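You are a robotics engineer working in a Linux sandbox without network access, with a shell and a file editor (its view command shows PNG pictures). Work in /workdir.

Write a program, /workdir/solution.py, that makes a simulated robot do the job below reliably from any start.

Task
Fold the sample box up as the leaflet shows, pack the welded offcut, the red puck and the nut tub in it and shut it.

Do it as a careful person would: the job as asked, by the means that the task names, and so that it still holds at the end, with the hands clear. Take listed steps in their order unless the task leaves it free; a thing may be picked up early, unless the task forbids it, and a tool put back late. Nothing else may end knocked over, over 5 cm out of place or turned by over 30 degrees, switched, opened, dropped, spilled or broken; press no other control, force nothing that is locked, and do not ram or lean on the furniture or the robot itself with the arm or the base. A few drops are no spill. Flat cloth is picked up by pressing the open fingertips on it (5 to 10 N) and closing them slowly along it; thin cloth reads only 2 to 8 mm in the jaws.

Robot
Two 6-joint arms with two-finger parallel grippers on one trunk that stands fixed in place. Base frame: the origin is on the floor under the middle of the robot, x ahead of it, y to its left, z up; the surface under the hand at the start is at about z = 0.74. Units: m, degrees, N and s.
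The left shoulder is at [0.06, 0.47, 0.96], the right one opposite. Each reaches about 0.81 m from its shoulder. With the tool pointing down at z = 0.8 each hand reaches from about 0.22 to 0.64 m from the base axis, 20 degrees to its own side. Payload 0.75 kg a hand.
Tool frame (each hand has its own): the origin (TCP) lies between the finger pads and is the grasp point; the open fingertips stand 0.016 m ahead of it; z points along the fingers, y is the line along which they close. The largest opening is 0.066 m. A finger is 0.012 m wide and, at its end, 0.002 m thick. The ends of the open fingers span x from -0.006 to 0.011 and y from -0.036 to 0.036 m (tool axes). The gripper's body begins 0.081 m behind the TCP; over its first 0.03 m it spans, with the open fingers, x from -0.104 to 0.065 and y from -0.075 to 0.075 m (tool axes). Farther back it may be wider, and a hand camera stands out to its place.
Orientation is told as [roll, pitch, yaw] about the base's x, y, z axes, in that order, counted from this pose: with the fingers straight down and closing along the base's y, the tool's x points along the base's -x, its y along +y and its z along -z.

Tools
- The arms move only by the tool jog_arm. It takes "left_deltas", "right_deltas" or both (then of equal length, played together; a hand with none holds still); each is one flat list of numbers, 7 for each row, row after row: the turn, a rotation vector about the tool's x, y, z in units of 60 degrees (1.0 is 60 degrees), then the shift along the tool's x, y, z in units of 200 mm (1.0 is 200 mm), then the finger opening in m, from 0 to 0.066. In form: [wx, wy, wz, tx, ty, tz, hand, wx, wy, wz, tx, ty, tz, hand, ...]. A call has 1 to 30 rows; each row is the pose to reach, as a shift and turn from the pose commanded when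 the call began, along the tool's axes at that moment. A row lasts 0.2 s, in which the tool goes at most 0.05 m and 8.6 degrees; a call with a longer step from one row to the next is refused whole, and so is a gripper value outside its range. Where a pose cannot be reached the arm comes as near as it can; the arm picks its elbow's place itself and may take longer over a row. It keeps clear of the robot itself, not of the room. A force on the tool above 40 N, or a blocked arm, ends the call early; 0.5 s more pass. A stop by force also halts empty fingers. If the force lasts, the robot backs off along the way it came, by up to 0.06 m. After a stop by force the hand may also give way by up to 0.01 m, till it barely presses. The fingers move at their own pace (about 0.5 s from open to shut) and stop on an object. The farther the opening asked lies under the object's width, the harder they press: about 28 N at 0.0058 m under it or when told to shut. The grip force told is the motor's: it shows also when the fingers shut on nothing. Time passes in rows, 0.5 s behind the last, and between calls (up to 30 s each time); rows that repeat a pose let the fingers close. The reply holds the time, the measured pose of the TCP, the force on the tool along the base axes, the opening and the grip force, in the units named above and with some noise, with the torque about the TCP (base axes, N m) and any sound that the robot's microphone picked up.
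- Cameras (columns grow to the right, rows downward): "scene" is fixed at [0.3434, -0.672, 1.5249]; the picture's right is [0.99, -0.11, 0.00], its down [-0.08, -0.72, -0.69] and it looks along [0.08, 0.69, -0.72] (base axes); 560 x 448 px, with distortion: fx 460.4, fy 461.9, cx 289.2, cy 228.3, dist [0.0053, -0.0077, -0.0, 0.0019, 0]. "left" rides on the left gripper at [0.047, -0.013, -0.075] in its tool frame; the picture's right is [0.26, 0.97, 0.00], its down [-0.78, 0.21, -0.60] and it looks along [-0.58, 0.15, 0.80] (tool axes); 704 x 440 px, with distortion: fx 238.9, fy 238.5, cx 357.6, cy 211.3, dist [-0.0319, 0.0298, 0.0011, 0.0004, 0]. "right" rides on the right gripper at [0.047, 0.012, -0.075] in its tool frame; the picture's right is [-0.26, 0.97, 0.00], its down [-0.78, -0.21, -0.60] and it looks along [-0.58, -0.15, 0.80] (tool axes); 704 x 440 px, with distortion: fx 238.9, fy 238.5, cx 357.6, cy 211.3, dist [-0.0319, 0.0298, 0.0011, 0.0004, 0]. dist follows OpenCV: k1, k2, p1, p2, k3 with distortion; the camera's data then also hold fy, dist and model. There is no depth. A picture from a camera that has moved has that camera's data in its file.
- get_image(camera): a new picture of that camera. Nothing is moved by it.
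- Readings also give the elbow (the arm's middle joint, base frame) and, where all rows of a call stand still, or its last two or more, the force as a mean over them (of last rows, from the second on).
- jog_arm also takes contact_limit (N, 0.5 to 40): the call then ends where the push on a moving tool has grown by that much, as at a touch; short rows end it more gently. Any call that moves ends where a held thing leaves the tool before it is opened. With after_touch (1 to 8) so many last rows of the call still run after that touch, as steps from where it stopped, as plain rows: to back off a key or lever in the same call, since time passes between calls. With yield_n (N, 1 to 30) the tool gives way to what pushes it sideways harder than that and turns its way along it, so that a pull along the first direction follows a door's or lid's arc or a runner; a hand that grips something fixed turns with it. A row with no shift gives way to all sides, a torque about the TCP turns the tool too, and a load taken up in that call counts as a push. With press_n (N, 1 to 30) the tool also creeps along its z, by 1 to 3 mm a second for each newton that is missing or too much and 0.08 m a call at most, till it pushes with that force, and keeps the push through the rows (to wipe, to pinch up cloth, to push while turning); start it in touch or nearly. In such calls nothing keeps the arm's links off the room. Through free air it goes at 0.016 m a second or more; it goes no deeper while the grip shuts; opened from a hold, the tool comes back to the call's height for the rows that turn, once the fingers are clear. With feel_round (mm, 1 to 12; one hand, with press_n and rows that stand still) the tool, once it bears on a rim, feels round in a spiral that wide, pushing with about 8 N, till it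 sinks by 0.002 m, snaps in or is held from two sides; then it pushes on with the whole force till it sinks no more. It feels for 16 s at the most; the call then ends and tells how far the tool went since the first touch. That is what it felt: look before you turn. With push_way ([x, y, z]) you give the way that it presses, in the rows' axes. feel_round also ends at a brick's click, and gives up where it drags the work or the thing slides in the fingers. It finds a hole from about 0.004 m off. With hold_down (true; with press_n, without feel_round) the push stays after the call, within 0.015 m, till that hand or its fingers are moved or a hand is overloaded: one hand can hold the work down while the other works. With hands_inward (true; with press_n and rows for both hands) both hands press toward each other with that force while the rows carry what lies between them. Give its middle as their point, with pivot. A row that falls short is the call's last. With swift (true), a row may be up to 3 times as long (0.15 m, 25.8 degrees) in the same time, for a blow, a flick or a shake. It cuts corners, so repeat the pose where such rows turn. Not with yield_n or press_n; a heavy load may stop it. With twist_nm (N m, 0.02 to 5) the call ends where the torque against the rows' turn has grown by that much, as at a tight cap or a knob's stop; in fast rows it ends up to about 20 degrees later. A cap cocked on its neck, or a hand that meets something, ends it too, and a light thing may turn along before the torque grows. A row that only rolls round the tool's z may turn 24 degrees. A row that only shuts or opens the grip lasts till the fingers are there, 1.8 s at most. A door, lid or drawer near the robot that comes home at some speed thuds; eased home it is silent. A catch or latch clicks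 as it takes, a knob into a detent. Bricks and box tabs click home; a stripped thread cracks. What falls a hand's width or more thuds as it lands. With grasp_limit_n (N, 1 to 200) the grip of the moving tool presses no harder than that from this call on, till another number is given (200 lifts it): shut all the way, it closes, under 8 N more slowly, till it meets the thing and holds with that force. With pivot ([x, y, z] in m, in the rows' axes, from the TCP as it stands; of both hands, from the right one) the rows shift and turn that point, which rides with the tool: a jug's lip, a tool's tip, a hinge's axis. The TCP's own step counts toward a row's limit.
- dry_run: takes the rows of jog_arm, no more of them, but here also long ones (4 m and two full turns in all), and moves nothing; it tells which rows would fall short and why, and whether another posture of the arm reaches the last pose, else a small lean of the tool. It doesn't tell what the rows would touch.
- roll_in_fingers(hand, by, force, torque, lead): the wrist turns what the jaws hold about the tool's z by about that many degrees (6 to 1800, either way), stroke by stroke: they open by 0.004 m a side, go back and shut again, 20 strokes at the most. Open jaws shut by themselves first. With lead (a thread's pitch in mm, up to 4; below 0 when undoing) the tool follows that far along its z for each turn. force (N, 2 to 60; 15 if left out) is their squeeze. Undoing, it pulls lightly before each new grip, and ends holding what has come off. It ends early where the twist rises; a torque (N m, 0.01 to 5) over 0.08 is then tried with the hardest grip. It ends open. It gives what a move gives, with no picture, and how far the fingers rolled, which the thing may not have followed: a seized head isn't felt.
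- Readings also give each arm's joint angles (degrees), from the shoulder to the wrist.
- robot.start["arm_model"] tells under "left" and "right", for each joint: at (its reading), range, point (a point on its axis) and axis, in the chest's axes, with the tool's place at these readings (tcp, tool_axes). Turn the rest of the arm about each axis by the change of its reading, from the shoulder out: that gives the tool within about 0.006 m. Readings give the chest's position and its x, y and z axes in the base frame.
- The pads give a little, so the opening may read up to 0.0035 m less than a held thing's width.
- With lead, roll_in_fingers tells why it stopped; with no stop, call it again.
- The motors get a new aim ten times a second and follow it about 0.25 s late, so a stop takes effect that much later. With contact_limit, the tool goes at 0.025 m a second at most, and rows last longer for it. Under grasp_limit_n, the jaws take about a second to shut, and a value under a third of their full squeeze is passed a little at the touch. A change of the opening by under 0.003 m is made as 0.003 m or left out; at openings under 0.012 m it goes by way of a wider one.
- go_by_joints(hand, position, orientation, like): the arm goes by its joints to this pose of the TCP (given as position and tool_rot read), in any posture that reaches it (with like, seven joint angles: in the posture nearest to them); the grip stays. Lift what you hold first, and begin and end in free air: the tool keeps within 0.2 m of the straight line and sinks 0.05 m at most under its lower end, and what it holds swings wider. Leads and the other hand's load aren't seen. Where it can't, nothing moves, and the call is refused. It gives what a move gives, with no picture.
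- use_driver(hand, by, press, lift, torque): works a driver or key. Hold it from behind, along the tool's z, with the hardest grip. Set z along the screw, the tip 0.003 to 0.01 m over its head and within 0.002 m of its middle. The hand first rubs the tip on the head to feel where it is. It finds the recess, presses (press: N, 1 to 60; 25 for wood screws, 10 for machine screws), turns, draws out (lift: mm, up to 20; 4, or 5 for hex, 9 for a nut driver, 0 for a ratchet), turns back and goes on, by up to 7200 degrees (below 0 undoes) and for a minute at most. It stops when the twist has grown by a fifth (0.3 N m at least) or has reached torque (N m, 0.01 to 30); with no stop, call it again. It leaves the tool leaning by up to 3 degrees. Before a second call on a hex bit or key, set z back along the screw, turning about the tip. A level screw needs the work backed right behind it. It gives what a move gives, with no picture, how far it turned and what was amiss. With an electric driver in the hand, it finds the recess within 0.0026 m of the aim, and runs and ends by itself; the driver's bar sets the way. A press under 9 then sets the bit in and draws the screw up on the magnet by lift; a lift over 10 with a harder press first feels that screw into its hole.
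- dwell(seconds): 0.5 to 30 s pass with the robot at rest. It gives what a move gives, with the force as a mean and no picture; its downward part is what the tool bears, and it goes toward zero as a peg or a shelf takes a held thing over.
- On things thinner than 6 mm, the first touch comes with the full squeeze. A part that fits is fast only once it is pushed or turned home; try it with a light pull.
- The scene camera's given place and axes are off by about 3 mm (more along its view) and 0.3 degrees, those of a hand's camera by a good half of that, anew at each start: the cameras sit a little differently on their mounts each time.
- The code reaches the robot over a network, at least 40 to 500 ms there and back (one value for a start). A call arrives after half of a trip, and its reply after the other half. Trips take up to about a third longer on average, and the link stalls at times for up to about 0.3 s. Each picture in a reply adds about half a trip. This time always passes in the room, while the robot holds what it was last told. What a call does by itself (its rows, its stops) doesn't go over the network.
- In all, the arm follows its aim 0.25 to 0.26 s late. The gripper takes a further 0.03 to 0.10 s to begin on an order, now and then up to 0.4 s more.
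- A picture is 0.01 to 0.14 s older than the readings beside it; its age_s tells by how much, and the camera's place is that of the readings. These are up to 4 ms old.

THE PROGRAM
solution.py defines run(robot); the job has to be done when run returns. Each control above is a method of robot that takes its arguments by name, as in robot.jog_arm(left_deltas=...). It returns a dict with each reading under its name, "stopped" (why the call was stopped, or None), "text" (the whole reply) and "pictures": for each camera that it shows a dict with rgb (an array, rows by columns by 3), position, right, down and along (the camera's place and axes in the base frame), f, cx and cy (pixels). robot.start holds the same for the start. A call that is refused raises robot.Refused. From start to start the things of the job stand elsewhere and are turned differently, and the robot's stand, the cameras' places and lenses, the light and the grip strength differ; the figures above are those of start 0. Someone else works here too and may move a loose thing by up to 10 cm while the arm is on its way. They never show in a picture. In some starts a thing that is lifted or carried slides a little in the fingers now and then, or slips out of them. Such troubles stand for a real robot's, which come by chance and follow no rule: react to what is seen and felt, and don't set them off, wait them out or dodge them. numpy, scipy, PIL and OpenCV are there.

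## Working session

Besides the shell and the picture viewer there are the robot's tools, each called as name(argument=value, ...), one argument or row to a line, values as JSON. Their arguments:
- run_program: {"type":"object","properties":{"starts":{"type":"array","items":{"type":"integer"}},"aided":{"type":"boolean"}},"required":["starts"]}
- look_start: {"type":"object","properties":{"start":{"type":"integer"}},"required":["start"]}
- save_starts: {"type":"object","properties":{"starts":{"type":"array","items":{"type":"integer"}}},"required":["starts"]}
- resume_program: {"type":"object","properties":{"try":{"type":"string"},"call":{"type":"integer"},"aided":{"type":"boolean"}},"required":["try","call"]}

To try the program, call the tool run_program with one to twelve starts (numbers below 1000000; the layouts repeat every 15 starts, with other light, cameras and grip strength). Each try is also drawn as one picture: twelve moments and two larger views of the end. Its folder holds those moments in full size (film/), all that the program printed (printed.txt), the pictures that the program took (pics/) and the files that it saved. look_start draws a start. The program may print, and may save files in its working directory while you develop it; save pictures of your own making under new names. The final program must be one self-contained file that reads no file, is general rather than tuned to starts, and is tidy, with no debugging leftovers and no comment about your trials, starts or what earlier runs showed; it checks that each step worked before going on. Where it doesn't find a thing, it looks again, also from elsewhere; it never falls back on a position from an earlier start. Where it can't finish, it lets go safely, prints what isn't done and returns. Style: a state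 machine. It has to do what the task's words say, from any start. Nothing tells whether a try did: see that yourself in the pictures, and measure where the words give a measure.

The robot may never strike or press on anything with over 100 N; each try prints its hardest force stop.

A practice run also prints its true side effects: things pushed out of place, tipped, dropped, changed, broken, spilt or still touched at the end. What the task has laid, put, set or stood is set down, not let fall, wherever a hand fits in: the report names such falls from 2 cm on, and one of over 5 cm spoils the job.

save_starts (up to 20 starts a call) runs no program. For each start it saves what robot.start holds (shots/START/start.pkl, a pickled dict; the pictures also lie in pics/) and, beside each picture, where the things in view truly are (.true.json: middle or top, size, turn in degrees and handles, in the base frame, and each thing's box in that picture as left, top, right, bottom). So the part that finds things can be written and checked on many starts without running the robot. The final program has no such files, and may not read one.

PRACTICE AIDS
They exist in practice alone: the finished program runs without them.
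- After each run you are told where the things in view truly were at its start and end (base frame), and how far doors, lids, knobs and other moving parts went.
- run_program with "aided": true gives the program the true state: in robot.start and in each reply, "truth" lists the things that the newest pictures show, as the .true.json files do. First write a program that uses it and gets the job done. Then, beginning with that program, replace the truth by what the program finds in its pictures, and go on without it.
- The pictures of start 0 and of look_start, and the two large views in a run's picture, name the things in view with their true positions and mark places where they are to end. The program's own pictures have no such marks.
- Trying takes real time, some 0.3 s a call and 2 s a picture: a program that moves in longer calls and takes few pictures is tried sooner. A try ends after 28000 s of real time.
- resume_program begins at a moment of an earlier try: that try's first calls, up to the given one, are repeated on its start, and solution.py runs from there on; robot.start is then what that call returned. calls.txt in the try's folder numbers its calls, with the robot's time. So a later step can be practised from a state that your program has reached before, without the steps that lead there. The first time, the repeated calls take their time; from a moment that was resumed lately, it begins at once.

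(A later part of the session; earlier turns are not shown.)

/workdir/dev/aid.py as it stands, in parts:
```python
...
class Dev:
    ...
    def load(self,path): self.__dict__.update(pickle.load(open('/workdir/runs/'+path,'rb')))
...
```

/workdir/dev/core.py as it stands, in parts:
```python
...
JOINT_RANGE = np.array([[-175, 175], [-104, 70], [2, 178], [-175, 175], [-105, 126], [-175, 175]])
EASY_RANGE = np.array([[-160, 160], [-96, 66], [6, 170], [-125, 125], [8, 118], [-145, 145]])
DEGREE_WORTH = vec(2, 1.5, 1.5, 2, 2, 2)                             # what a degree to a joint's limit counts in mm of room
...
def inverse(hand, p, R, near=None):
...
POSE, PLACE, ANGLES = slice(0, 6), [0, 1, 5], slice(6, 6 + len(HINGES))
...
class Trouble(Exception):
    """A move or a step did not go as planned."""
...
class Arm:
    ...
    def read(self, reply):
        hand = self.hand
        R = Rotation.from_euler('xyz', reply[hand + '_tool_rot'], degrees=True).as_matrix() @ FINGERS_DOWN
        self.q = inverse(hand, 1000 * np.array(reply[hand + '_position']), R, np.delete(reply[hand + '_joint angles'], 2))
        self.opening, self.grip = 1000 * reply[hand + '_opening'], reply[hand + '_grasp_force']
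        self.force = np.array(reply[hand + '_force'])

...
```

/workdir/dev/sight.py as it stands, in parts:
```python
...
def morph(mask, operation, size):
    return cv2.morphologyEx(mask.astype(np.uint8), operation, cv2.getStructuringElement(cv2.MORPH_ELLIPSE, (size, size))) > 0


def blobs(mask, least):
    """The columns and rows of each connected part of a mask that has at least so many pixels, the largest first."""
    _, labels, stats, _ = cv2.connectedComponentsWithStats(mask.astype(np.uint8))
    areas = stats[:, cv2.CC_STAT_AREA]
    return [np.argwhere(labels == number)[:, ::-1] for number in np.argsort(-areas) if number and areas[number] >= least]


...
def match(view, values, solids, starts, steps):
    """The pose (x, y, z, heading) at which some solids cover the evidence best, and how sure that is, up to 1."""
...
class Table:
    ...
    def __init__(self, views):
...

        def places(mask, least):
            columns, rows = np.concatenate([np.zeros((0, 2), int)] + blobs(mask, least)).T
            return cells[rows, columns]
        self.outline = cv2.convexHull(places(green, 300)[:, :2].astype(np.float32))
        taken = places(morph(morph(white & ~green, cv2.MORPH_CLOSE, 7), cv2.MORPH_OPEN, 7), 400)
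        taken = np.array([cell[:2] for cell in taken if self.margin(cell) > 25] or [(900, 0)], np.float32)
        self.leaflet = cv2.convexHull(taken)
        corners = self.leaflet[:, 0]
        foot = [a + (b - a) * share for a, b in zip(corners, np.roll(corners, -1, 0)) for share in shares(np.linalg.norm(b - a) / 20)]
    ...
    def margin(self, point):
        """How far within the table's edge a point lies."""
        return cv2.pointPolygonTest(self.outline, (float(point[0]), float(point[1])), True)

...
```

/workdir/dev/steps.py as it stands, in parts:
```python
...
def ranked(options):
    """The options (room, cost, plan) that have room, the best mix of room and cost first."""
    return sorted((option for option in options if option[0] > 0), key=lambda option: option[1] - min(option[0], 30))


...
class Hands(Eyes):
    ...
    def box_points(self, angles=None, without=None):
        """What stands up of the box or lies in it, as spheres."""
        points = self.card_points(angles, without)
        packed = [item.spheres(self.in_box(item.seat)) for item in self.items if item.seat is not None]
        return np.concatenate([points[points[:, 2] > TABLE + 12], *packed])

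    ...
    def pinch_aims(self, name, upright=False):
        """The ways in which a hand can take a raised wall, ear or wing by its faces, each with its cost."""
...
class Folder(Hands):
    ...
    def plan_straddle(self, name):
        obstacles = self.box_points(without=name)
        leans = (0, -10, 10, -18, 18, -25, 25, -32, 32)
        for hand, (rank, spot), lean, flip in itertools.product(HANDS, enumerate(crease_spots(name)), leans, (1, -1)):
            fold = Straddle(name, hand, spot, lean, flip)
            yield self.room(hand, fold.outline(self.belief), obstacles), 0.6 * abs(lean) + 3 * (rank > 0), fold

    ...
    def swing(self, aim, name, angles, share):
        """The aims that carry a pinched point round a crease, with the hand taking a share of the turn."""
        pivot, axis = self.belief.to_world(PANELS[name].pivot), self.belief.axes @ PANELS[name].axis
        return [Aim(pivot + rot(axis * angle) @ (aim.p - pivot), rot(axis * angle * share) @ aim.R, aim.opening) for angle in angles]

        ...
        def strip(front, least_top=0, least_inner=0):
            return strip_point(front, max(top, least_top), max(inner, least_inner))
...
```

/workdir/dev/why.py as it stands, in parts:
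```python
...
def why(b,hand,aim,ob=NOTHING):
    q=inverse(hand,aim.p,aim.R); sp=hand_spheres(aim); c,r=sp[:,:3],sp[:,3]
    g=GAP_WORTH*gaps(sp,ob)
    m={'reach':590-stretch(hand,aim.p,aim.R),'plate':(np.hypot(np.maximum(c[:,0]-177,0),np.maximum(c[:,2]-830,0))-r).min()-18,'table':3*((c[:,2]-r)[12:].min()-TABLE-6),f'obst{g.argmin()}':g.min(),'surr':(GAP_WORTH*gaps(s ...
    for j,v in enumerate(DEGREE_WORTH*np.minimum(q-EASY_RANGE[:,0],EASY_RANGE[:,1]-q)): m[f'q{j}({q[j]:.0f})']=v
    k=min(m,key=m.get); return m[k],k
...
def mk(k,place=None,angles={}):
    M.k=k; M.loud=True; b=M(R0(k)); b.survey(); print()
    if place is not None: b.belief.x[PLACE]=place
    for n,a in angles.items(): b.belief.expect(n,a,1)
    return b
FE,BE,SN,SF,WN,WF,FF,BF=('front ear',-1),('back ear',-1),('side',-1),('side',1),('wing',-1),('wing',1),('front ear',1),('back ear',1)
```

```bash
cd /workdir/dev; cat job.py; cat aid.py; cat mock.py; cat why.py; cat ../w.sh ../p.sh
```

```text
from lid import *

# ---------------------------------------------------------------- the job

# Where each step has the box lie (x, y, heading) when its lid points to the left; else they are mirrored.
HOMES = {'far side': (405, -45, 28), 'near side': (416, -29, -13), 'far ear': (400, 0, 12), 'front': (410, -20, -15),
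         'roll': (415, 12, 8), 'back ears': (410, 0, 0), 'flap': (405, -40, 25), 'back': (410, -25, -8), 'lid': (410, -20, -22)}
# Where the offcut goes in the box, and the two places for the round things.
OFFCUT_SEAT, ROUND_SEATS = (-45, -8), ((6, 21), (48, -7))
# Hands' places (x, y to their own side, z) and backward pitches from which the table is looked over.
LOOKOUTS = (((290, 170, 1090), (8, 25)), ((340, 330, 1060), (0, 22)), ((400, 130, 1040), (0, 30)))
MOST_SETBACKS = 6


class Job(Packer):
    """The state machine. Each state does what is still missing of its part and returns the next state."""

    def __init__(self, robot):
        super().__init__(robot)
        self.near = self.far = 0       # the sides of the box toward the robot and away from it
        self.creased = set()           # the creases that have been broken
        self.interrupted = None        # the state to go back to after a recovery

    def run(self):
        state = 'survey'
        while state:
            self.enter(state)  # dev
            try:
                following = getattr(self, state)()
                self.setbacks *= state == 'recover'
            except Trouble as trouble:
                print(f'{state}: {trouble}')
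                self.setbacks += 1
                if state != 'recover':
                    self.interrupted = state
                following = 'recover' if self.setbacks <= MOST_SETBACKS else 'give_up'
            state = following

    def home(self, step):
        x, y, angle = HOMES[step]
        return vec(x, y, angle) if self.near < 0 else vec(x, -y, 180 - angle)

    # ---- looking round

    def overview(self, place, pitches):
        views = []
        for pitch in pitches:
            self.travel({hand: Aim(vec(*place) * [1, np.sign(SHOULDER[hand][1]), 1], rot(Y * pitch) @ FINGERS_DOWN, OPEN) for hand in HANDS})
            views += [self.view(hand) for hand in HANDS]
        self.park(*HANDS)
        return [self.view('scene')] + views

    def find_everything(self):
        """Look the table over, from more places if need be, until the box and all items are found."""
        views, box_found, missing = [], False, self.items
        for place, pitches in LOOKOUTS:
            views += self.overview(place, pitches)
            box_found = box_found or self.find_box(views[-5:])
            if box_found:
                self.table = self.table or Table(views)
                missing = self.find_items(views, missing)
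                if not missing:
                    break
        if not box_found:
            raise Trouble('the box is not to be seen')
        self.take_stock()
        self.report_items()  # dev
        return views, missing

    def survey(self):
        self.find_everything()
        self.near = -1 if cos(self.belief.x[5]) > 0 else 1
        self.far = -self.near
        self.report('survey', None, True)  # dev
        return 'clear_table'

    def recover(self):
        self.withdraw()
        if self.table:
            self.belief.doubt(5)
            self.find_creases(self.find_everything()[0][:5])
            self.report('recovered', None, True)  # dev
        return self.interrupted

    def give_up(self):
        with contextlib.suppress(Trouble):
            self.withdraw()
        print(f'Not done: {self.interrupted.replace("_", " ")}, and what follows it.')

    # ---- making room

    def work_area(self):
        """Points of the card at all places where the blank is going to lie."""
        points = []
        for place in [*self.slide_path(self.home('far side')), *map(self.home, HOMES)]:
            with self.imagining(place):
                points.append(self.card_points()[::2])
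        return np.concatenate(points)

    def move_aside(self, item, area):
        """Set an item down on the nearest spot that is well out of the way."""
        self.take_stock(but=item)
        spots = sorted(block(range(260, 620, 20), range(-460, 461, 20), [TABLE]), key=lambda spot: np.linalg.norm(spot - item.pose[:3]))
        for spot in spots:
            goal = vec(*spot, item.pose[3])
            if self.table.is_free(spot, 45) and gap_between(item.spheres(goal), area) > 28 and gap_between(item.spheres(goal), self.surroundings) > 35:
                options = ranked(self.plan_transfer(item, goal, range(0, 360, 45)))
                if options and options[0][0] > AMPLE:
                    self.transfer(item, self.choose(options, f'move the {item.name}'))
                    break
        self.take_stock()

    def clear_table(self):
        area = self.work_area()
        for item in self.items:
            if item.pose is not None and gap_between(item.spheres(item.pose), area) < 10:
                self.move_aside(item, area)
        return 'raise_handle'

    # ---- folding

    def raise_handle(self):
        """Fold an ear up, by which the flat blank can be moved."""
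        if not self.handles():
            ears = [(end, side) for side in (self.near, self.far) for end in ('front ear', 'back ear')]
            options = [(room, cost + 10 * rank, ear) for rank, ear in enumerate(ears) for room, cost, _ in self.plan_straddle(ear)]
            self.straddle(self.choose(options, 'fold an ear'), 140, 55, None)
        return 'raise_sides'

    def crease(self, name, angle, home):
        if name not in self.creased and self.angle(name) < 20:
            self.bend(name, angle + 3 * min(self.setbacks, 3), home)
        self.creased.add(name)

    def fold_up(self, name, goal, enough, home):
        """Fold a broken crease until it stays; if it does not come up, it will be broken again."""
        if self.angle(name) < enough:
            self.creased.discard(name)
            self.straddle(name, goal, enough, home)
            self.creased.add(name)

    def raise_sides(self):
        for side, home in ((self.far, self.home('far side')), (self.near, self.home('near side'))):
            wall = 'side', side
            if self.angle(wall) >= 64:
                continue
            if not any(wall not in chain(handle) for handle in self.handles()):
                self.straddle(('front ear', -side), 140, 55, home)
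            self.crease(wall, 51, home)
            self.crease(('wing', side), 53, home)
            for ear in (('front ear', side), ('back ear', side)):
                if self.angle(ear) > 25:
                    self.fold_up(wall, 90, 38, home)
                    self.turn_ear(ear, -45, home)
            self.fold_up(wall, 150, 67, home)
        return 'fold_front_ears'

    def fold_ear(self, ear, end, enough, home):
        for _ in range(3):
            if self.angle(ear) >= enough:
                return
            self.turn_ear(ear, end, home)
        if self.angle(ear) < enough:
            raise Trouble(f'the {kind(ear)} does not stay in')

    def fold_front_ears(self):
        self.fold_ear(('front ear', self.near), 150, 62, self.home('near side'))
        self.fold_ear(('front ear', self.far), 150, 62, self.home('far ear'))
        self.clicks = 0
        return 'roll_front_wall'

    def roll_front_wall(self):
        if self.angle('front') < 80 or self.angle('top') + self.angle('inner') < 160:
            self.crease('front', 52, self.home('front'))
            self.roll_front(self.near, self.home('roll'))
        for x in (20, -35, 50):
            if self.clicks < 2:
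                self.seat_tabs(x * self.near)
        if self.clicks < 2:
            raise Trouble('the tabs have not clicked in')
        self.expect_wall(81, 98, 1.5)
        self.report('tabs', None, True)  # dev
        return 'fold_back_ears'

    def fold_back_ears(self):
        for side in (self.near, self.far):
            self.fold_ear(('back ear', side), 180, 72, self.home('back ears'))
        return 'fold_lid_flaps'

    def fold_lid_flaps(self):
        for name, goal, enough, home in ((('wing', self.near), 176, 86, 'back ears'), (('wing', self.far), 176, 86, 'flap'), ('flap', 96, 48, 'flap')):
            self.crease(name, 45 if name == 'flap' else 53, self.home(home))
            self.fold_up(name, goal, enough, self.home(home))
        return 'raise_back_wall'

    def raise_back_wall(self):
        if self.angle('back') < 14:
            self.bend('back', 60, self.home('back'))
        if self.angle('back') < 33:
            self.raise_back(self.prepare(self.plan_lid, self.home('lid'), 'raise the back wall'))
        return 'pack'

    # ---- packing and shutting

    def seatings(self):
        """The ways to arrange the items in the box that leave those in it where they are."""
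        for mirror, order in itertools.product((1, -1), (1, -1)):
            seats = [vec(x * mirror, y, CARD, 0) for x, y in (OFFCUT_SEAT, *ROUND_SEATS[::order])]
            yield sum(np.linalg.norm((item.seat - seat)[:2]) for item, seat in zip(self.items, seats) if item.seat is not None), seats

    def is_packed(self, item):
        if item.seat is None:
            return False
        points = posed(np.concatenate(item.solids), item.seat)
        return abs(points[:, 0]).max() < 74 and -40 < points[:, 1].min() and points[:, 1].max() < 48

    def plan_seat_item(self, item, seat):
        self.take_stock(but=item)
        return ranked(self.plan_transfer(item, self.in_box(seat), (0, 180, 15, -15, 165, 195) if item.round else (0, 180)))

    def plan_packing(self):
        """The arrangements for which each item that is still to be packed can be brought in by one hand."""
        least = min(misfit for misfit, _ in self.seatings())
        for misfit, seats in self.seatings():
            if misfit <= least + 1:
                bests = [(self.plan_seat_item(item, seat) or [(0, 0)])[0] for item, seat in zip(self.items, seats)
                         if not self.is_packed(item) and self.whereabouts(item) is not None]
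                self.take_stock()
                yield min((best[0] for best in bests), default=30), sum(best[1] for best in bests) / 3, seats

    def pack(self):
        if not all(map(self.is_packed, self.items)):
            seats = self.prepare(self.plan_packing, self.home('lid'), 'pack the box')
            for item, seat in zip(self.items, seats):
                if self.whereabouts(item) is None:
                    raise Trouble(f'the {item.name} is not to be seen')
                if not self.is_packed(item):
                    self.transfer(item, self.choose(self.plan_seat_item(item, seat), f'pack the {item.name}'))
                    self.take_stock()
                    self.report_items()  # dev
                    if not self.is_packed(item):
                        raise Trouble(f'the {item.name} does not lie well')
        return 'shut'

    def shut(self):
        if self.angle('lid') < 86:
            self.shut_lid(*self.prepare(self.plan_lid, self.home('lid'), 'shut the lid'))
        return 'check'

    def check(self):
        self.park(*HANDS)
        self.call('dwell', seconds=3)
        self.belief.loosen(3, 2)
        self.absorb(self.overview(*LOOKOUTS[0]), 'lid', (35, 50, 65, 78, 92))
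        self.report('final', None, True)  # dev
        if self.angle('lid') < 86:
            return 'shut'
        print('The box is folded, packed and shut.')


def run(robot):
    Job(robot).run()
import os,pickle,re,sys,time
from job import *
np.set_printoptions(precision=1,suppress=True,linewidth=220,legacy='1.25')
KNOWN=set(['stopped','text','time','chest position','chest axes','truth','pictures','arm_model','taken','stops so far'])
TRUE={'front':'front wall','top':'wall top','inner':'inner wall','back':'back wall','lid':'lid','flap':'lid flap'}
for s,n in ((1,'right'),(-1,'left')):
    TRUE['side',s]=n+' side'; TRUE['front ear',s]=n+' front ear'; TRUE['back ear',s]=n+' back ear'; TRUE['wing',s]=n+' lid wing'
def short(k): return k if isinstance(k,str) else ''.join(w[0] for w in k[0].split()).upper()+'+-'[k[1]<0]
def I(v): return '['+' '.join(str(int(round(float(a)))) for a in v)+']'
def draw(belief,view,path):
    im=view.rgb.astype(np.uint8)[...,::-1].copy(); belief.seat(view)
    idx,px,n,_,oc=belief.edges(view,np.zeros((6,STATE_SIZE)))
    for p,o in zip(px,oc): cv2.circle(im,tuple(int(v) for v in np.round(p*4)),3,(255,0,0) if o else (0,255,255),-1,cv2.LINE_AA,2)
    cv2.imwrite(path,im)
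class Dev:
    """mixin: logging, truth, saved shots, resume"""
    n=0; T={}; now=0; stop_at=None
    def call(self,control,**kw):
        r=super().call(control,**kw); self.n+=1; self.now=r.get('time',self.now)
        if r.get('truth'): self.T={**self.T,**{t['name'].replace('sample box ',''):t for t in r['truth']}}
        ex={k:v for k,v in r.items() if k not in KNOWN and not k.startswith(('left_','right_')) and 'joints allow' not in k}
        if ex or r.get('stopped'): print('   !!',self.n,str(r.get('stopped') or ex)[:150])
        return r
    def view(self,camera):
        v=super().view(camera); v.n=self.n; return v
    def dump(self,views,name,**more):
        for v in views: v.rgb=v.rgb.astype(np.uint8)
        pickle.dump(dict(views=views,belief=self.belief,truth=self.T,**more),open(name,'wb'))
        for v in views: v.rgb=v.rgb.astype(np.float32)
    def saw(self,views,trial,shares):
        if len(shares)>1 and shares[0]<1: print('   look',self.n,*[f'{s:.2f}' for s in shares])
        for v in views: draw(trial,v,f'look_{v.n:03d}.jpg')
        A=self.true_angles()
        if len(shares)>1 or any(abs(trial.angle(k)-a)>8 for k,a in A.items()): self.dump(views,f'look_{self.n:03d}.pkl')
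    def saw_item(self,view,item,pose,sure,held=None):
        im=view.rgb.astype(np.uint8)[...,::-1].copy(); m=silhouette(view,item.solids,pose)
        cv2.drawContours(im,cv2.findContours(m,cv2.RETR_LIST,cv2.CHAIN_APPROX_NONE)[0],-1,(255,0,255)); cv2.imwrite(f'look_{view.n:03d}i.jpg',im)
        self.dump([view],f'item_{self.n:03d}.pkl',item=item.name,pose=pose,held=held)
        t=self.T.get(item.name); e=I(pose[:3]+Z*item.height/2-1000*np.array(t['centre'])) if t else ''
        print('   item',self.n,item.name[-4:],f'{sure:.1f}',e,'' if held is None else 'slip'+I((pose-held)[:3]))
    def true_angles(self): return {k:self.T[v]['now'] for k,v in TRUE.items() if v in self.T}
    def tell(self,what,room,cost,plan):
        B=self.belief
        def txt(p):
            if isinstance(p,Aim): return I(B.to_box(p.fingertip()))+I(p.R[:,2]@B.axes*10)
            if isinstance(p,Straddle): return f'{p.hand[0]} {I(p.spot[:2])} {p.lean} {p.flip}'
            if isinstance(p,np.ndarray): return I(p[:,2]@B.axes*10) if p.ndim==2 else I(p) if len(p)<5 else ''
            if isinstance(p,(tuple,list)): return ' '.join(map(txt,p))
            return str(p).replace('left','l').replace('right','r')
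        print(f'  > {what} room {room:.0f}:',txt(plan))
    def report(self,tag='',hand=None,est=False):
        A=self.true_angles(); P=self.__dict__.setdefault('told',{}); s=''
        for k,a in A.items():
            e=self.belief.angle(k); off=est and abs(e-a)>5
            if abs(a-P.get(k,0))>2.9 or off: s+=f' {short(k)}={a:.0f}'+(f'({e:.0f})' if off else ''); P[k]=a
        if not A and est:
            for k,e in self.belief.angles.items():
                if abs(e-P.get(k,0))>4: s+=f' {short(k)}~{e:.0f}'; P[k]=e
        t=self.T.get('sample box')
        if t:
            c=np.r_[1000*np.array(t['centre']),t['yaw']]
            if abs(c-P.get('box',0)).max()>4: s+=f" box{I(c)}"; P['box']=c
            d=self.belief.x[PLACE]-c[[0,1,3]]; d[2]=wrap(d[2])
            if est and abs(d).max()>9: s+=f' OFF{I(d)}'
        for h in ([hand] if isinstance(hand,str) else hand or []):
            a=self.actual(h); m=self.aim(h)
            s+=f' |{h[0]} e{I((a.p-m.p)@self.belief.axes)} o{a.opening:.0f}'
        print(f'[{self.n}] {tag}:{s}')
    def report_items(self):
        o=[]
        for it in self.items:
            p=self.whereabouts(it); t=self.T.get(it.name)
            o.append(it.name[-4:]+' '+('?' if p is None else I(p[[0,1,3]]) if it.seat is None else 'in'+I(it.seat[[0,1,3]]))+(f" e{I(p[:2]-1000*np.array(t['centre'][:2]))}" if t and p is not None else ''))
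        print('   items',*o)
    def show(self,*names,hands=HANDS):
        A=self.true_angles(); B=self.belief
        print('      ',' '.join(f"{short(k)}={A[k]:.1f}" for k in names if k in A),*[I(B.to_box(self.actual(h).fingertip())) for h in hands])
    def enter(self,state):
        print(f'== {state} n={self.n} t={self.now:.0f} cpu={time.process_time():.0f}',flush=True); self.save(state)
        if state==self.stop_at: raise StopIteration
    def save(self,state=''):
        pickle.dump({k:v for k,v in self.__dict__.items() if k not in ('robot','stop_at')},open(f'state_{self.n:03d}.pkl','wb'))
    def load(self,path): self.__dict__.update(pickle.load(open('/workdir/runs/'+path,'rb')))
class D(Dev,Job): pass
def go(robot,state=None,path=None,stop_at=None,cls=D):
    try:
        if path: b=cls.__new__(cls); b.robot=robot; b.load(path)
        else: b=cls(robot)
        b.stop_at=stop_at
        if state:
            name='survey'; b.survey=lambda:(b.__dict__.pop('survey'),state)[1]; b.enter=lambda s:b.__dict__.pop('enter')
        b.run()
    except StopIteration: pass
    except Exception:
        import traceback; print(traceback.format_exc()[-1100:])
    print(' '*3000)
"""kinematic stand-in: no physics; the belief's expectations are taken as true"""
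import sys,pickle,time,json; sys.path.insert(0,'/workdir/dev')
from aid import *
class R0:
    class Refused(Exception): pass
    def __init__(s,k): s.start=pickle.load(open(f'/workdir/shots/{k}/start.pkl','rb'))
class M(D):
    t=0; rows=0
    def call(self,control,**kw):
        self.n+=1
        if control=='jog_arm':
            self.now+=0.9+0.2*max(len(v)//7 for k,v in kw.items() if k.endswith('deltas'))
            for a in self.arms.values(): a.q=a.resting.copy(); a.opening=max(a.aimed_opening,1.8) if not 31<a.aimed_opening<35 else a.aimed_opening+7
            g=gap_between(*[hand_spheres(self.actual(h)) for h in HANDS])
            if g<3: print('!! hands gap',round(g),self.n)
        return {'stopped':None}
    def view(self,c): self.now+=.3
    def absorb(self,views,name=None,guesses=()):
        if name:
            g=list(guesses); v={'front ear':-6 if g[0]<0 else 74,'back ear':-6 if g[0]<0 else 92}.get(kind(name)) if len(g) in (5,7) and g[1]-g[0]==14 else None
            self.belief.expect(name,v if v is not None else {'back':44,'lid':min(max(g),92)}.get(name,max(g)-5),1)
    def seat_tabs(self,x): D.seat_tabs(self,x); self.clicks=2
    def sight(self,item,hand,pose): self.note(item,pose); return pose
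    def slippage(self,*a): return np.zeros(3)
    def report(self,*a,**k): pass
    def show(self,*a,**k): pass
    def save(self,*a): pass
    def enter(self,state):
        if state=='recover': print('   FAIL'); raise StopIteration
        if self.loud: D.enter(self,state)
    def report_items(self): pass
    def tell(self,what,room,cost,plan):
        if self.loud: D.tell(self,what,room,cost,plan)
        else:
            P=self.__dict__.setdefault('seen',[None]); at=I(self.belief.x[PLACE])
            if what!='move the box': print((f' @{at}' if at!=P[0] else ''),what.replace(' the ','_').replace(' ',''),f'{room:.0f}',end=';'); P[0]=at
            elif room<10: print(f' carry {room:.0f}',end=';')
    def find_everything(self):
        k=self.k; self.overview(*LOOKOUTS[0])
        self.belief.reset(PLACE,np.load('/workdir/dev/true_start_pose.npy')[k],[3,3,1])
        st=self.robot.start; V=[View(st['pictures'][c]) for c in ('scene',*HANDS)]
        self.table=Table(V); T={}
        for c in ('scene',*HANDS): T.update({t['name']:t for t in json.load(open(f'/workdir/shots/{k}/pics/000_{c}.true.json'))['things']})
        for it in self.items:
            t=T.get(it.name,dict(centre=[.4,.31],yaw=0)); it.pose=vec(*(1000*np.array(t['centre'][:2])),TABLE,t['yaw'])
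        self.take_stock(); print(k,'edge',[round(400-self.table.margin((400,y))) for y in (-100,100)],'leaf',round(self.table.leaflet[:,0,0].min()),end=' ')
if __name__=='__main__':
    ks=[int(a) for a in sys.argv[1:]]
    for k in ks:
        M.k=k; M.loud=len(ks)==1; t=time.process_time(); b=M(R0(k))
        try: b.run()
        except StopIteration: pass
        print(f'   t={b.now:.0f} n={b.n} cpu={time.process_time()-t:.0f}')
from mock import *
def why(b,hand,aim,ob=NOTHING):
    q=inverse(hand,aim.p,aim.R); sp=hand_spheres(aim); c,r=sp[:,:3],sp[:,3]
    g=GAP_WORTH*gaps(sp,ob)
    m={'reach':590-stretch(hand,aim.p,aim.R),'plate':(np.hypot(np.maximum(c[:,0]-177,0),np.maximum(c[:,2]-830,0))-r).min()-18,'table':3*((c[:,2]-r)[12:].min()-TABLE-6),f'obst{g.argmin()}':g.min(),'surr':(GAP_WORTH*gaps(sp,b.surroundings)).min()}
    for j,v in enumerate(DEGREE_WORTH*np.minimum(q-EASY_RANGE[:,0],EASY_RANGE[:,1]-q)): m[f'q{j}({q[j]:.0f})']=v
    k=min(m,key=m.get); return m[k],k
def worst(b,hand,aims,ob=NOTHING):
    v,k=min(why(b,hand,a,ob) for a in aims); return f'{k}:{v:.0f}'
def mk(k,place=None,angles={}):
    M.k=k; M.loud=True; b=M(R0(k)); b.survey(); print()
    if place is not None: b.belief.x[PLACE]=place
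    for n,a in angles.items(): b.belief.expect(n,a,1)
    return b
FE,BE,SN,SF,WN,WF,FF,BF=('front ear',-1),('back ear',-1),('side',-1),('side',1),('wing',-1),('wing',1),('front ear',1),('back ear',1)
#!/bin/bash
# write a dev solution.py: ./w.sh "args of go after robot"
cat > /workdir/solution.py <<X
import sys; sys.path.insert(0,'/workdir/dev')
from aid import *
def run(robot): go(robot,$1)
X
#!/bin/bash
# print the printed.txt of the newest N runs
for d in $(ls -d runs/* | tail -${1:-1}); do echo "== $d"; grep -v '^ *$' $d/printed.txt | cut -c1-${2:-230}; done
```

```bash
cd /workdir/dev; cat > q1.py <<'X'
from why import *
b=mk(13,(405,-45,28),{FE:70})
flat=b.box_points()
for name in (SF,WF):
  angles=np.linspace(0,-51,9)
  for hand in HANDS:
    out=[]
    for cost,aim in b.pinch_aims(FE):
        r0=why(b,hand,aim.but(opening=GAPE),flat); r1=why(b,hand,aim.but(opening=GAPE),b.box_points(without=FE))
        sw=min(why(b,hand,a) for a in b.swing(aim,name,angles[4::4],1.0))
        out.append((min(r1[0],sw[0]),cost,I(aim.R[:,2]@b.belief.axes*10),f'{r0[1]}:{r0[0]:.0f} {r1[1]}:{r1[0]:.0f} {sw[1]}:{sw[0]:.0f}'))
    for o in sorted(out,reverse=True)[:4]: print(name,hand,o)
X
python3 q1.py
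```

```text
13 edge [285, 285] leaf 685 
('side', 1) left (-104.15252144501017, 7.5, '[5 0 -9]', 'reach:-99 reach:-99 reach:-104')
('side', 1) left (-104.7347303163831, 7.5, '[5 0 -9]', 'reach:-98 reach:-98 reach:-105')
('side', 1) left (-106.22008407443366, 10.0, '[6 0 -8]', 'reach:-106 reach:-106 reach:-102')
('side', 1) left (-107.2721431750839, 5.0, '[3 0 -9]', 'reach:-92 reach:-92 reach:-107')
('side', 1) right (-0.7464865574420401, 17.0, '[3 4 -9]', 'q4(18):19 q4(18):19 reach:-1')
('side', 1) right (-3.6270003014955137, 7.5, '[5 0 -9]', 'q4(14):11 q4(14):11 reach:-4')
('side', 1) right (-12.1406352713783, 10.0, '[6 0 -8]', 'q5(151):-12 q5(151):-12 reach:27')
('side', 1) right (-18.29116871214069, 11.0, '[3 2 -9]', 'q4(11):5 q4(11):5 reach:-18')
('wing', 1) left (-103.2279787996506, 7.5, '[5 0 -9]', 'reach:-99 reach:-99 reach:-103')
('wing', 1) left (-103.80789639750446, 7.5, '[5 0 -9]', 'reach:-98 reach:-98 reach:-104')
('wing', 1) left (-106.22008407443366, 10.0, '[6 0 -8]', 'reach:-106 reach:-106 reach:-101')
('wing', 1) left (-106.35398525964706, 5.0, '[3 0 -9]', 'reach:-92 reach:-92 reach:-106')
('wing', 1) right (1.4832921177919616, 17.0, '[3 4 -9]', 'q4(18):19 q4(18):19 reach:1')
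('wing', 1) right (-1.298425479055254, 7.5, '[5 0 -9]', 'q4(14):11 q4(14):11 reach:-1')
('wing', 1) right (-12.1406352713783, 10.0, '[6 0 -8]', 'q5(151):-12 q5(151):-12 reach:29')
('wing', 1) right (-16.996084264626546, 11.0, '[3 2 -9]', 'q4(11):5 q4(11):5 q4(126):-17')
```

```bash
cd /workdir/dev; cat > q1.py <<'X'
from why import *
b=mk(13,(405,-45,28),{FE:70})
flat=b.box_points()
name=SF
angles=np.linspace(0,-51,9)
hand='right'
for cost,aim in b.pinch_aims(FE):
    z=aim.R[:,2]@b.belief.axes
    if z[0]>0.4:
        r0=why(b,hand,aim.but(opening=GAPE),flat)
        sw=[(inverse(hand,a.p,a.R),why(b,hand,a)) for a in b.swing(aim,name,angles[0::4],1.0)]
        print(cost,I(z*10),I(aim.R[:,0]*10),f'{r0[1]}:{r0[0]:.0f}',*[f'{I(q[3:])} {w[1]}:{w[0]:.0f}' for q,w in sw])
X
python3 q1.py; python3 - <<'X'
import pickle
st=pickle.load(open('/workdir/shots/13/start.pkl','rb'))
for j in st['arm_model']['right']['joints'] if 'joints' in st['arm_model']['right'] else [st['arm_model']['right']]: print(j)
X
```

```text
13 edge [285, 285] leaf 685 
12.5 [8 0 -6] [6 3 8] table:-45 [-138 40 -11] table:-45 [-23 27 -135] q5(-135):19 [0 77 -162] q5(-162):-34
12.5 [8 0 -6] [-6 -3 -8] q5(167):-44 [-137 38 167] q5(167):-44 [-22 27 43] q4(27):39 [0 78 18] q1(34):48
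18.5 [8 1 -6] [6 2 7] q3(-158):-65 [-158 41 11] q3(-158):-65 [-5 19 -147] q5(-147):-4 [8 73 -158] q5(-158):-26
18.5 [8 1 -6] [-6 -2 -7] q3(-158):-66 [-158 40 -170] q3(-158):-66 [-4 20 32] q4(20):25 [8 74 22] q1(32):51
24.5 [8 3 -6] [7 0 7] q3(-175):-100 [-175 47 29] q3(-175):-100 [28 15 -173] q5(-173):-57 [16 68 -155] q5(-155):-20
24.5 [8 3 -6] [-7 0 -7] q3(-176):-102 [-176 46 -151] q3(-176):-102 [28 16 7] q4(16):15 [16 68 25] q1(30):55
10.0 [6 0 -8] [7 4 6] plate:-10 [-126 24 -26] plate:-10 [-9 39 -150] q5(-150):-11 [3 92 -163] q5(-163):-36
10.0 [6 0 -8] [-7 -4 -6] q5(151):-12 [-124 23 151] q5(151):-12 [-9 40 29] q4(40):64 [3 93 17] reach:27
16.0 [6 2 -7] [7 2 6] q3(-161):-73 [-161 24 10] q3(-161):-73 [7 34 -160] q5(-160):-30 [11 87 -159] q5(-159):-29
16.0 [6 2 -7] [-7 -2 -6] q3(-161):-73 [-161 23 -171] q3(-161):-73 [7 34 19] q4(34):53 [11 88 21] reach:39
22.0 [6 3 -7] [8 1 6] q3(171):-91 [171 32 38] q3(171):-91 [28 30 -175] q5(-175):-61 [20 81 -157] q5(-157):-23
22.0 [6 3 -7] [-8 -1 -6] q3(169):-88 [169 30 -141] q3(169):-88 [28 31 5] q4(31):45 [20 82 23] q1(37):44
7.5 [5 0 -9] [8 4 5] plate:-3 [-86 14 -69] plate:-3 [-2 53 -157] q5(-157):-25 [6 109 -163] q5(-163):-36
7.5 [5 0 -9] [-8 -4 -5] q4(14):11 [-81 14 106] q4(14):11 [-2 54 22] q1(26):60 [6 111 17] reach:-4
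13.5 [5 2 -8] [8 3 5] q3(-170):-90 [-170 7 15] q3(-170):-90 [12 48 -165] q5(-165):-40 [15 102 -159] q5(-159):-28
13.5 [5 2 -8] [-8 -3 -5] q3(-171):-91 [-171 6 -165] q3(-171):-91 [11 48 15] q1(24):63 [15 104 21] reach:9
19.5 [5 4 -8] [9 2 5] q3(140):-30 [140 19 64] q3(140):-30 [28 44 -176] q5(-176):-62 [23 95 -157] q5(-157):-23
19.5 [5 4 -8] [-9 -2 -5] q3(137):-23 [137 18 -113] q3(137):-23 [27 45 4] q1(23):64 [23 96 24] reach:26
{'at': [35.1, 7.61, 0.0, 92.81, -0.05, 80.47, 34.89], 'range': [[-175.0, 175.0], [-104.0, 70.0], [0.0, 0.0], [2.0, 178.0], [-175.0, 175.0], [-105.0, 126.0], [-175.0, 175.0]], 'point': [[0.06, -0.47, -0.048], [0.06, -0.47, 0.0], [0.06, -0.47, 0.0], [0.1408, -0.4132, 0.2895], [0.3017, -0.3001, 0.2533], [0.3822, -0.2435, 0.2352], [0.3809, -0.2446, 0.1305]], 'axis': [[0.0, 0.0, 1.0], [-0.5751, 0.8181, 0.0], [0.0, 0.0, 0.0], [-0.5751, 0.8181, 0.0], [0.8046, 0.5656, -0.1809], [-0.5752, 0.818, -0.0009], [-0.0122, -0.0097, -0.9999]], 'slides': [False, False, False, False, False, False, False], 'tcp': [0.3798, -0.2455, 0.0355], 'tool_axes': [[-0.9999, -0.0031, 0.0114], [-0.0032, 0.9999, -0.0097], [-0.0114, -0.0097, -0.9999]]}
```

```bash
cd /workdir/dev; python3 - <<'X'
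import re
s=open('core.py').read()
s=s.replace("[6, 170], [-125, 125], [8, 118], [-145, 145]])","[6, 170], [-145, 145], [8, 118], [-162, 162]])")
open('core.py','w').write(s)
s=open('sight.py').read()
s=s.replace("""        def places(mask, least):
            columns, rows = np.concatenate([np.zeros((0, 2), int)] + blobs(mask, least)).T
            return cells[rows, columns]
        self.outline = cv2.convexHull(places(green, 300)[:, :2].astype(np.float32))
        taken = places(morph(morph(white & ~green, cv2.MORPH_CLOSE, 7), cv2.MORPH_OPEN, 7), 400)
        taken = np.array([cell[:2] for cell in taken if self.margin(cell) > 25] or [(900, 0)], np.float32)
        self.leaflet = cv2.convexHull(taken)
""","""        def patches(mask, least):
            return [cells[pixels[:, 1], pixels[:, 0], :2].astype(np.float32) for pixels in blobs(mask, least)]
        if not patches(green, 300):
            raise Trouble('the table is not to be seen')
        self.outline = cv2.convexHull(np.concatenate(patches(green, 300)))
        within = np.reshape([self.margin(cell) > 25 for cell in cells.reshape(-1, 3)], green.shape)
        sheets = patches(morph(morph(white & ~green, cv2.MORPH_CLOSE, 7), cv2.MORPH_OPEN, 7) & within, 300)
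        self.leaflet = cv2.convexHull(sheets[0] if sheets else np.float32([(900, 0)]))
""")
open('sight.py','w').write(s)
X
cat > q1.py <<'X'
from why import *
for k in range(15):
    b=mk(k)
    o=[]
    for ear in [(e,s) for s in (b.near,b.far) for e in ('front ear','back ear')]:
        r=ranked(b.plan_straddle(ear)); o.append(f'{r[0][0]:.0f}/{r[0][2].hand[0]}{r[0][2].lean}' if r else '-')
    print('     ',I(b.belief.x[PLACE]),*o)
X
python3 q1.py | paste - -
```

```text
0 edge [268, 279] leaf 730 	      [497 87 167] 19/l10 27/l-10 - -
1 edge [364, 221] leaf 420 	      [441 147 34] 11/l10 2/l0 4/l-25 1/l32
2 edge [217, 215] leaf 620 	      [377 57 161] 18/l0 18/l10 7/l32 5/l-25
3 edge [225, 225] leaf 645 	      [378 -15 -14] 4/l0 - - -
4 edge [330, 330] leaf 690 	      [493 40 152] 24/l18 28/l-10 - -
5 edge [280, 280] leaf 640 	      [440 95 -36] 37/l0 32/l0 17/l-32 9/l32
6 edge [285, 287] leaf 695 	      [429 -58 32] 24/r0 34/r0 1/r-32 7/r32
7 edge [281, 280] leaf 615 	      [460 15 -164] 11/r18 10/r-25 - -
8 edge [214, 218] leaf 625 	      [421 -52 -138] 34/r0 29/r0 12/r32 4/r-32
9 edge [280, 283] leaf 590 	      [453 92 -162] 1/l18 5/l0 - -
10 edge [235, 235] leaf 615 	      [404 152 -160] 20/l0 27/l10 8/l18 10/l-10
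11 edge [194, 193] leaf 615 	      [407 -3 -168] 15/r10 11/r-18 - -
12 edge [235, 236] leaf 670 	      [412 74 -138] 17/r10 21/r-25 - -
13 edge [285, 285] leaf 685 	      [418 -5 -11] 10/l-10 7/l18 - -
14 edge [275, 272] leaf 615 	      [405 -40 -19] 7/l-10 11/l25 - -
```

```bash
cd /workdir/dev; sed -i 's/cost + 10 \* rank, ear/cost + 40 * rank, ear/' job.py; (python3 mock.py 0 1 2 3 4 5 6 7 > /tmp/a.txt &  python3 mock.py 8 9 10 11 12 13 14 > /tmp/b.txt; wait); cat /tmp/a.txt /tmp/b.txt
```

```text
0 edge [268, 279] leaf 730  @[497 87 167] move_redpuck 44; foldanear 19; fold_frontear 19; @[405 45 152] bend_side 14; bend_wing 17; fold_side 24; carry 9; @[416 29 193] bend_side 25; bend_wing 25; fold_side 25; turn_frontear 30; fold_side 25; turn_frontear 24; @[400 0 168] turn_frontear 15; @[410 20 195] bend_front 27; @[415 -12 172] roll_frontwall 24; press_tabsin 31; @[410 -25 180] turn_backear 13; @[410 0 180] turn_backear 14; fold_wing 25; @[405 40 155] fold_wing 35; bend_flap 30; fold_flap 13; @[410 25 188] bend_back 25; @[410 20 202] raise_backwall 28; pack_box 14; pack_weldedoffcut 20; pack_redpuck 23; pack_nuttub 14; shut_lid 28;The box is folded, packed and shut.
   t=1277 n=476 cpu=17
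1 edge [364, 221] leaf 420  @[441 147 34] move_weldedoffcut 19; move_redpuck 12; move_nuttub 32; foldanear 11; fold_frontear 11; @[405 -45 28] bend_side 14; bend_wing 17; fold_side 24; carry 9; @[416 -29 -13] bend_side 25; bend_wing 25; fold_side 25; turn_frontear 30; fold_side 25; turn_frontear 24; @[400 0 12] turn_frontear 15; @[410 -20 -15] bend_front 27; @[415 12 8] roll_frontwall 24; press_tabsin 31; @[410 25 0] turn_backear 13; @[410 0 0] turn_backear 14; fold_wing 25; @[405 -40 25] fold_wing 35; bend_flap 30; fold_flap 13; @[410 -25 -8] bend_back 25; @[410 -20 -22] raise_backwall 28; pack_box 12; pack_weldedoffcut 19; pack_redpuck 12; pack_nuttub 28; shut_lid 28;The box is folded, packed and shut.
   t=1342 n=500 cpu=19
2 edge [217, 215] leaf 620  @[377 57 161] move_redpuck 55; foldanear 18; fold_frontear 18; @[405 45 152] bend_side 14; bend_wing 17; fold_side 24; carry 9; @[416 29 193] bend_side 25; bend_wing 25; fold_side 25; turn_frontear 30; fold_side 25; turn_frontear 24; @[400 0 168] turn_frontear 15; @[410 20 195] bend_front 27; @[415 -12 172] roll_frontwall 24; press_tabsin 31; @[410 -25 180] turn_backear 13; @[410 0 180] turn_backear 14; fold_wing 25; @[405 40 155] fold_wing 35; bend_flap 30; fold_flap 13; @[410 25 188] bend_back 25; @[410 20 202] raise_backwall 28; pack_box 13; pack_weldedoffcut 20; pack_redpuck 27; pack_nuttub 13; shut_lid 28;The box is folded, packed and shut.
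   t=1251 n=473 cpu=17
3 edge [225, 225] leaf 645  @[378 -15 -14] foldanear 4; fold_frontear 4; @[405 -45 28] bend_side 14; bend_wing 17; fold_side 24; carry 9; @[416 -29 -13] bend_side 25; bend_wing 25; fold_side 25; turn_frontear 30; fold_side 25; turn_frontear 24; @[400 0 12] turn_frontear 15; @[410 -20 -15] bend_front 27; @[415 12 8] roll_frontwall 24; press_tabsin 31; @[410 25 0] turn_backear 13; @[410 0 0] turn_backear 14; fold_wing 25; @[405 -40 25] fold_wing 35; bend_flap 30; fold_flap 13; @[410 -25 -8] bend_back 25; @[410 -20 -22] raise_backwall 28; pack_box 14; pack_weldedoffcut 14; pack_redpuck 19; pack_nuttub 30; shut_lid 28;The box is folded, packed and shut.
   t=1256 n=465 cpu=17
4 edge [330, 330] leaf 690  @[493 40 152] foldanear 24; fold_frontear 24; @[405 45 152] bend_side 14; bend_wing 17; fold_side 24; carry 9; @[431 29 193] bend_side 21; bend_wing 21; fold_side 24; turn_frontear 30; fold_side 24; turn_frontear 28; @[400 0 168] turn_frontear 15; @[410 20 195] bend_front 27; @[415 -12 172] roll_frontwall 24; press_tabsin 31; @[410 -25 180] turn_backear 13; @[410 0 180] turn_backear 14; fold_wing 25; @[405 40 155] fold_wing 35; bend_flap 26; fold_flap 11; @[410 25 188] bend_back 25; @[410 20 202] raise_backwall 28; pack_box 14; pack_weldedoffcut 20; pack_redpuck 27; pack_nuttub 14; shut_lid 28;The box is folded, packed and shut.
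   t=1255 n=464 cpu=17
5 edge [280, 280] leaf 640  @[440 95 -36] move_weldedoffcut 51; foldanear 37; fold_frontear 37; @[405 -45 28] bend_side 14; bend_wing 17; fold_side 24; carry 9; @[416 -29 -13] bend_side 25; bend_wing 25; fold_side 25; turn_frontear 30; fold_side 25; turn_frontear 24; @[400 0 12] turn_frontear 15; @[410 -20 -15] bend_front 27; @[415 12 8] roll_frontwall 24; press_tabsin 31; @[410 25 0] turn_backear 13; @[410 0 0] turn_backear 14; fold_wing 25; @[405 -40 25] fold_wing 35; bend_flap 30; fold_flap 13; @[410 -25 -8] bend_back 25; @[410 -20 -22] raise_backwall 28; pack_box 14; pack_weldedoffcut 14; pack_redpuck 19; pack_nuttub 30; shut_lid 28;The box is folded, packed and shut.
   t=1277 n=476 cpu=18
6 edge [285, 287] leaf 695  @[429 -58 32] foldanear 24; fold_frontear 24; @[405 -45 28] bend_side 14; bend_wing 17; fold_side 24; carry 9; @[416 -29 -13] bend_side 25; bend_wing 25; fold_side 25; turn_frontear 30; fold_side 25; turn_frontear 24; @[400 0 12] turn_frontear 15; @[410 -20 -15] bend_front 27; @[415 12 8] roll_frontwall 24; press_tabsin 31; @[410 25 0] turn_backear 13; @[410 0 0] turn_backear 14; fold_wing 25; @[405 -40 25] fold_wing 35; bend_flap 30; fold_flap 13; @[410 -25 -8] bend_back 25; @[410 -20 -22] raise_backwall 28; pack_box 14; pack_weldedoffcut 14; pack_redpuck 19; pack_nuttub 30; shut_lid 28;The box is folded, packed and shut.
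   t=1242 n=464 cpu=17
7 edge [281, 280] leaf 615  @[460 15 -164] move_redpuck 54; foldanear 11; fold_frontear 11; @[405 45 -208] bend_side 14; bend_wing 17; fold_side 24; carry 9; @[416 29 -167] bend_side 25; bend_wing 25; fold_side 25; turn_frontear 30; fold_side 25; turn_frontear 24; @[400 0 -192] turn_frontear 15; @[410 20 -165] bend_front 27; @[415 -12 -188] roll_frontwall 24; press_tabsin 31; @[410 -25 -180] turn_backear 13; @[410 0 -180] turn_backear 14; fold_wing 25; @[405 40 -205] fold_wing 35; bend_flap 30; fold_flap 13; @[410 25 -172] bend_back 25; @[410 20 -158] raise_backwall 28; pack_box 14; pack_weldedoffcut 20; pack_redpuck 27; pack_nuttub 14; shut_lid 28;The box is folded, packed and shut.
   t=1265 n=474 cpu=17
8 edge [214, 218] leaf 625  @[421 -52 -138] move_weldedoffcut 19; foldanear 34; fold_frontear 34; @[405 45 -208] bend_side 14; bend_wing 17; fold_side 24; carry 9; @[416 29 -167] bend_side 25; bend_wing 25; fold_side 25; turn_frontear 30; fold_side 25; turn_frontear 24; @[400 0 -192] turn_frontear 15; @[410 20 -165] bend_front 27; @[415 -12 -188] roll_frontwall 24; press_tabsin 31; @[410 -25 -180] turn_backear 13; @[410 0 -180] turn_backear 14; fold_wing 25; @[405 40 -205] fold_wing 35; bend_flap 30; fold_flap 13; @[410 25 -172] bend_back 25; @[410 20 -158] raise_backwall 28; pack_box 12; pack_weldedoffcut 12; pack_redpuck 27; pack_nuttub 14; shut_lid 28;The box is folded, packed and shut.
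   t=1273 n=476 cpu=18
9 edge [280, 283] leaf 590  @[453 92 -162] move_weldedoffcut 47; foldanear 1; fold_frontear 1; @[405 45 -208] bend_side 14; bend_wing 17; fold_side 24; carry 9; @[416 29 -167] bend_side 25; bend_wing 25; fold_side 25; turn_frontear 30; fold_side 25; turn_frontear 24; @[400 0 -192] turn_frontear 15; @[410 20 -165] bend_front 27; @[415 -12 -188] roll_frontwall 24; press_tabsin 31; @[410 -25 -180] turn_backear 13; @[410 0 -180] turn_backear 14; fold_wing 25; @[405 40 -205] fold_wing 35; bend_flap 30; fold_flap 13; @[410 25 -172] bend_back 25; @[410 20 -158] raise_backwall 28; pack_box 13; pack_weldedoffcut 20; pack_redpuck 27; pack_nuttub 13; shut_lid 28;The box is folded, packed and shut.
   t=1253 n=474 cpu=18
10 edge [235, 235] leaf 615  @[404 152 -160] move_weldedoffcut 55; foldanear 20; fold_frontear 20; @[405 45 -208] bend_side 14; bend_wing 17; fold_side 24; carry 9; @[416 29 -167] bend_side 25; bend_wing 25; fold_side 25; turn_frontear 30; fold_side 25; turn_frontear 24; @[400 0 -192] turn_frontear 15; @[410 20 -165] bend_front 27; @[415 -12 -188] roll_frontwall 24; press_tabsin 31; @[410 -25 -180] turn_backear 13; @[410 0 -180] turn_backear 14; fold_wing 25; @[405 40 -205] fold_wing 35; bend_flap 30; fold_flap 13; @[410 25 -172] bend_back 25; @[410 20 -158] raise_backwall 28; pack_box 14; pack_weldedoffcut 20; pack_redpuck 27; pack_nuttub 14; shut_lid 28;The box is folded, packed and shut.
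   t=1256 n=474 cpu=18
11 edge [194, 193] leaf 615  @[407 -3 -168] move_weldedoffcut 18; foldanear 15; fold_frontear 15; @[405 45 -208] bend_side 14; bend_wing 17; fold_side 24; carry 9; @[416 29 -167] bend_side 25; bend_wing 25; fold_side 25; turn_frontear 30; fold_side 25; turn_frontear 24; @[400 0 -192] turn_frontear 15; @[410 20 -165] bend_front 27; @[415 -12 -188] roll_frontwall 24; press_tabsin 31; @[410 -25 -180] turn_backear 13; @[410 0 -180] turn_backear 14; fold_wing 25; @[405 40 -205] fold_wing 35; bend_flap 30; fold_flap 13; @[410 25 -172] bend_back 25; @[410 20 -158] raise_backwall 28; @[395 45 -148] pack_box 5; pack_weldedoffcut 5; pack_redpuck 25; pack_nuttub 22; @[410 20 -158] shut_lid 28;The box is folded, packed and shut.
   t=1304 n=488 cpu=34
12 edge [235, 236] leaf 670  @[412 74 -138] move_redpuck 47; foldanear 17; fold_frontear 17; @[405 45 -208] bend_side 14; bend_wing 17; fold_side 24; carry 9; @[416 29 -167] bend_side 25; bend_wing 25; fold_side 25; turn_frontear 30; fold_side 25; turn_frontear 24; @[400 0 -192] turn_frontear 15; @[410 20 -165] bend_front 27; @[415 -12 -188] roll_frontwall 24; press_tabsin 31; @[410 -25 -180] turn_backear 13; @[410 0 -180] turn_backear 14; fold_wing 25; @[405 40 -205] fold_wing 35; bend_flap 30; fold_flap 13; @[410 25 -172] bend_back 25; @[410 20 -158] raise_backwall 28; pack_box 14; pack_weldedoffcut 20; pack_redpuck 23; pack_nuttub 14; shut_lid 28;The box is folded, packed and shut.
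   t=1270 n=475 cpu=17
13 edge [285, 285] leaf 685  @[418 -5 -11] move_redpuck 50; foldanear 10; fold_frontear 10; @[405 -45 28] bend_side 14; bend_wing 17; fold_side 24; carry 9; @[416 -29 -13] bend_side 25; bend_wing 25; fold_side 25; turn_frontear 30; fold_side 25; turn_frontear 24; @[400 0 12] turn_frontear 15; @[410 -20 -15] bend_front 27; @[415 12 8] roll_frontwall 24; press_tabsin 31; @[410 25 0] turn_backear 13; @[410 0 0] turn_backear 14; fold_wing 25; @[405 -40 25] fold_wing 35; bend_flap 30; fold_flap 13; @[410 -25 -8] bend_back 25; @[410 -20 -22] raise_backwall 28; pack_box 14; pack_weldedoffcut 14; pack_redpuck 19; pack_nuttub 26; shut_lid 28;The box is folded, packed and shut.
   t=1276 n=476 cpu=17
14 edge [275, 272] leaf 615  @[405 -40 -19] foldanear 7; fold_frontear 7; @[405 -45 28] bend_side 14; bend_wing 17; fold_side 24; carry 9; @[416 -29 -13] bend_side 25; bend_wing 25; fold_side 25; turn_frontear 30; fold_side 25; turn_frontear 24; @[400 0 12] turn_frontear 15; @[410 -20 -15] bend_front 27; @[415 12 8] roll_frontwall 24; press_tabsin 31; @[410 25 0] turn_backear 13; @[410 0 0] turn_backear 14; fold_wing 25; @[405 -40 25] fold_wing 35; bend_flap 30; fold_flap 13; @[410 -25 -8] bend_back 25; @[410 -20 -22] raise_backwall 28; pack_box 14; pack_weldedoffcut 14; pack_redpuck 19; pack_nuttub 26; shut_lid 28;The box is folded, packed and shut.
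   t=1254 n=465 cpu=17
```

```bash
cd /workdir/dev; cat > build.py <<'X'
"""concatenate the modules into the self-contained solution.py (dev lines stripped)"""
import re,sys
HEAD='''"""Folds the roll-end sample box as its leaflet shows, packs the offcut, the puck and the nut tub, and shuts the lid.

The box is tracked as a hinged model that is fitted to the cameras' pictures, together with the errors of the
arms' readings. `Job`, at the end of the file, is the state machine.
"""
'''
out=HEAD
for m in ('core','sight','steps','lid','job'):
    lines=[l for l in open(f'/workdir/dev/{m}.py').read().split('\n') if not l.rstrip().endswith('# dev') and not re.match(r'from (core|sight|steps|lid) import \*',l)]
    out+='\n'.join(lines).strip('\n')+'\n\n\n'
out=out.rstrip('\n')+'\n'
compile(out,'solution.py','exec')
open(sys.argv[1] if len(sys.argv)>1 else '/workdir/solution.py','w').write(out)
print(len(out.split('\n')),'lines')
X
python3 build.py /tmp/sol.py; python3 -m pyflakes /tmp/sol.py 2>&1 | head; cd /workdir; ./w.sh ""
```

```text
2139 lines
python3.13: No module named pyflakes
```

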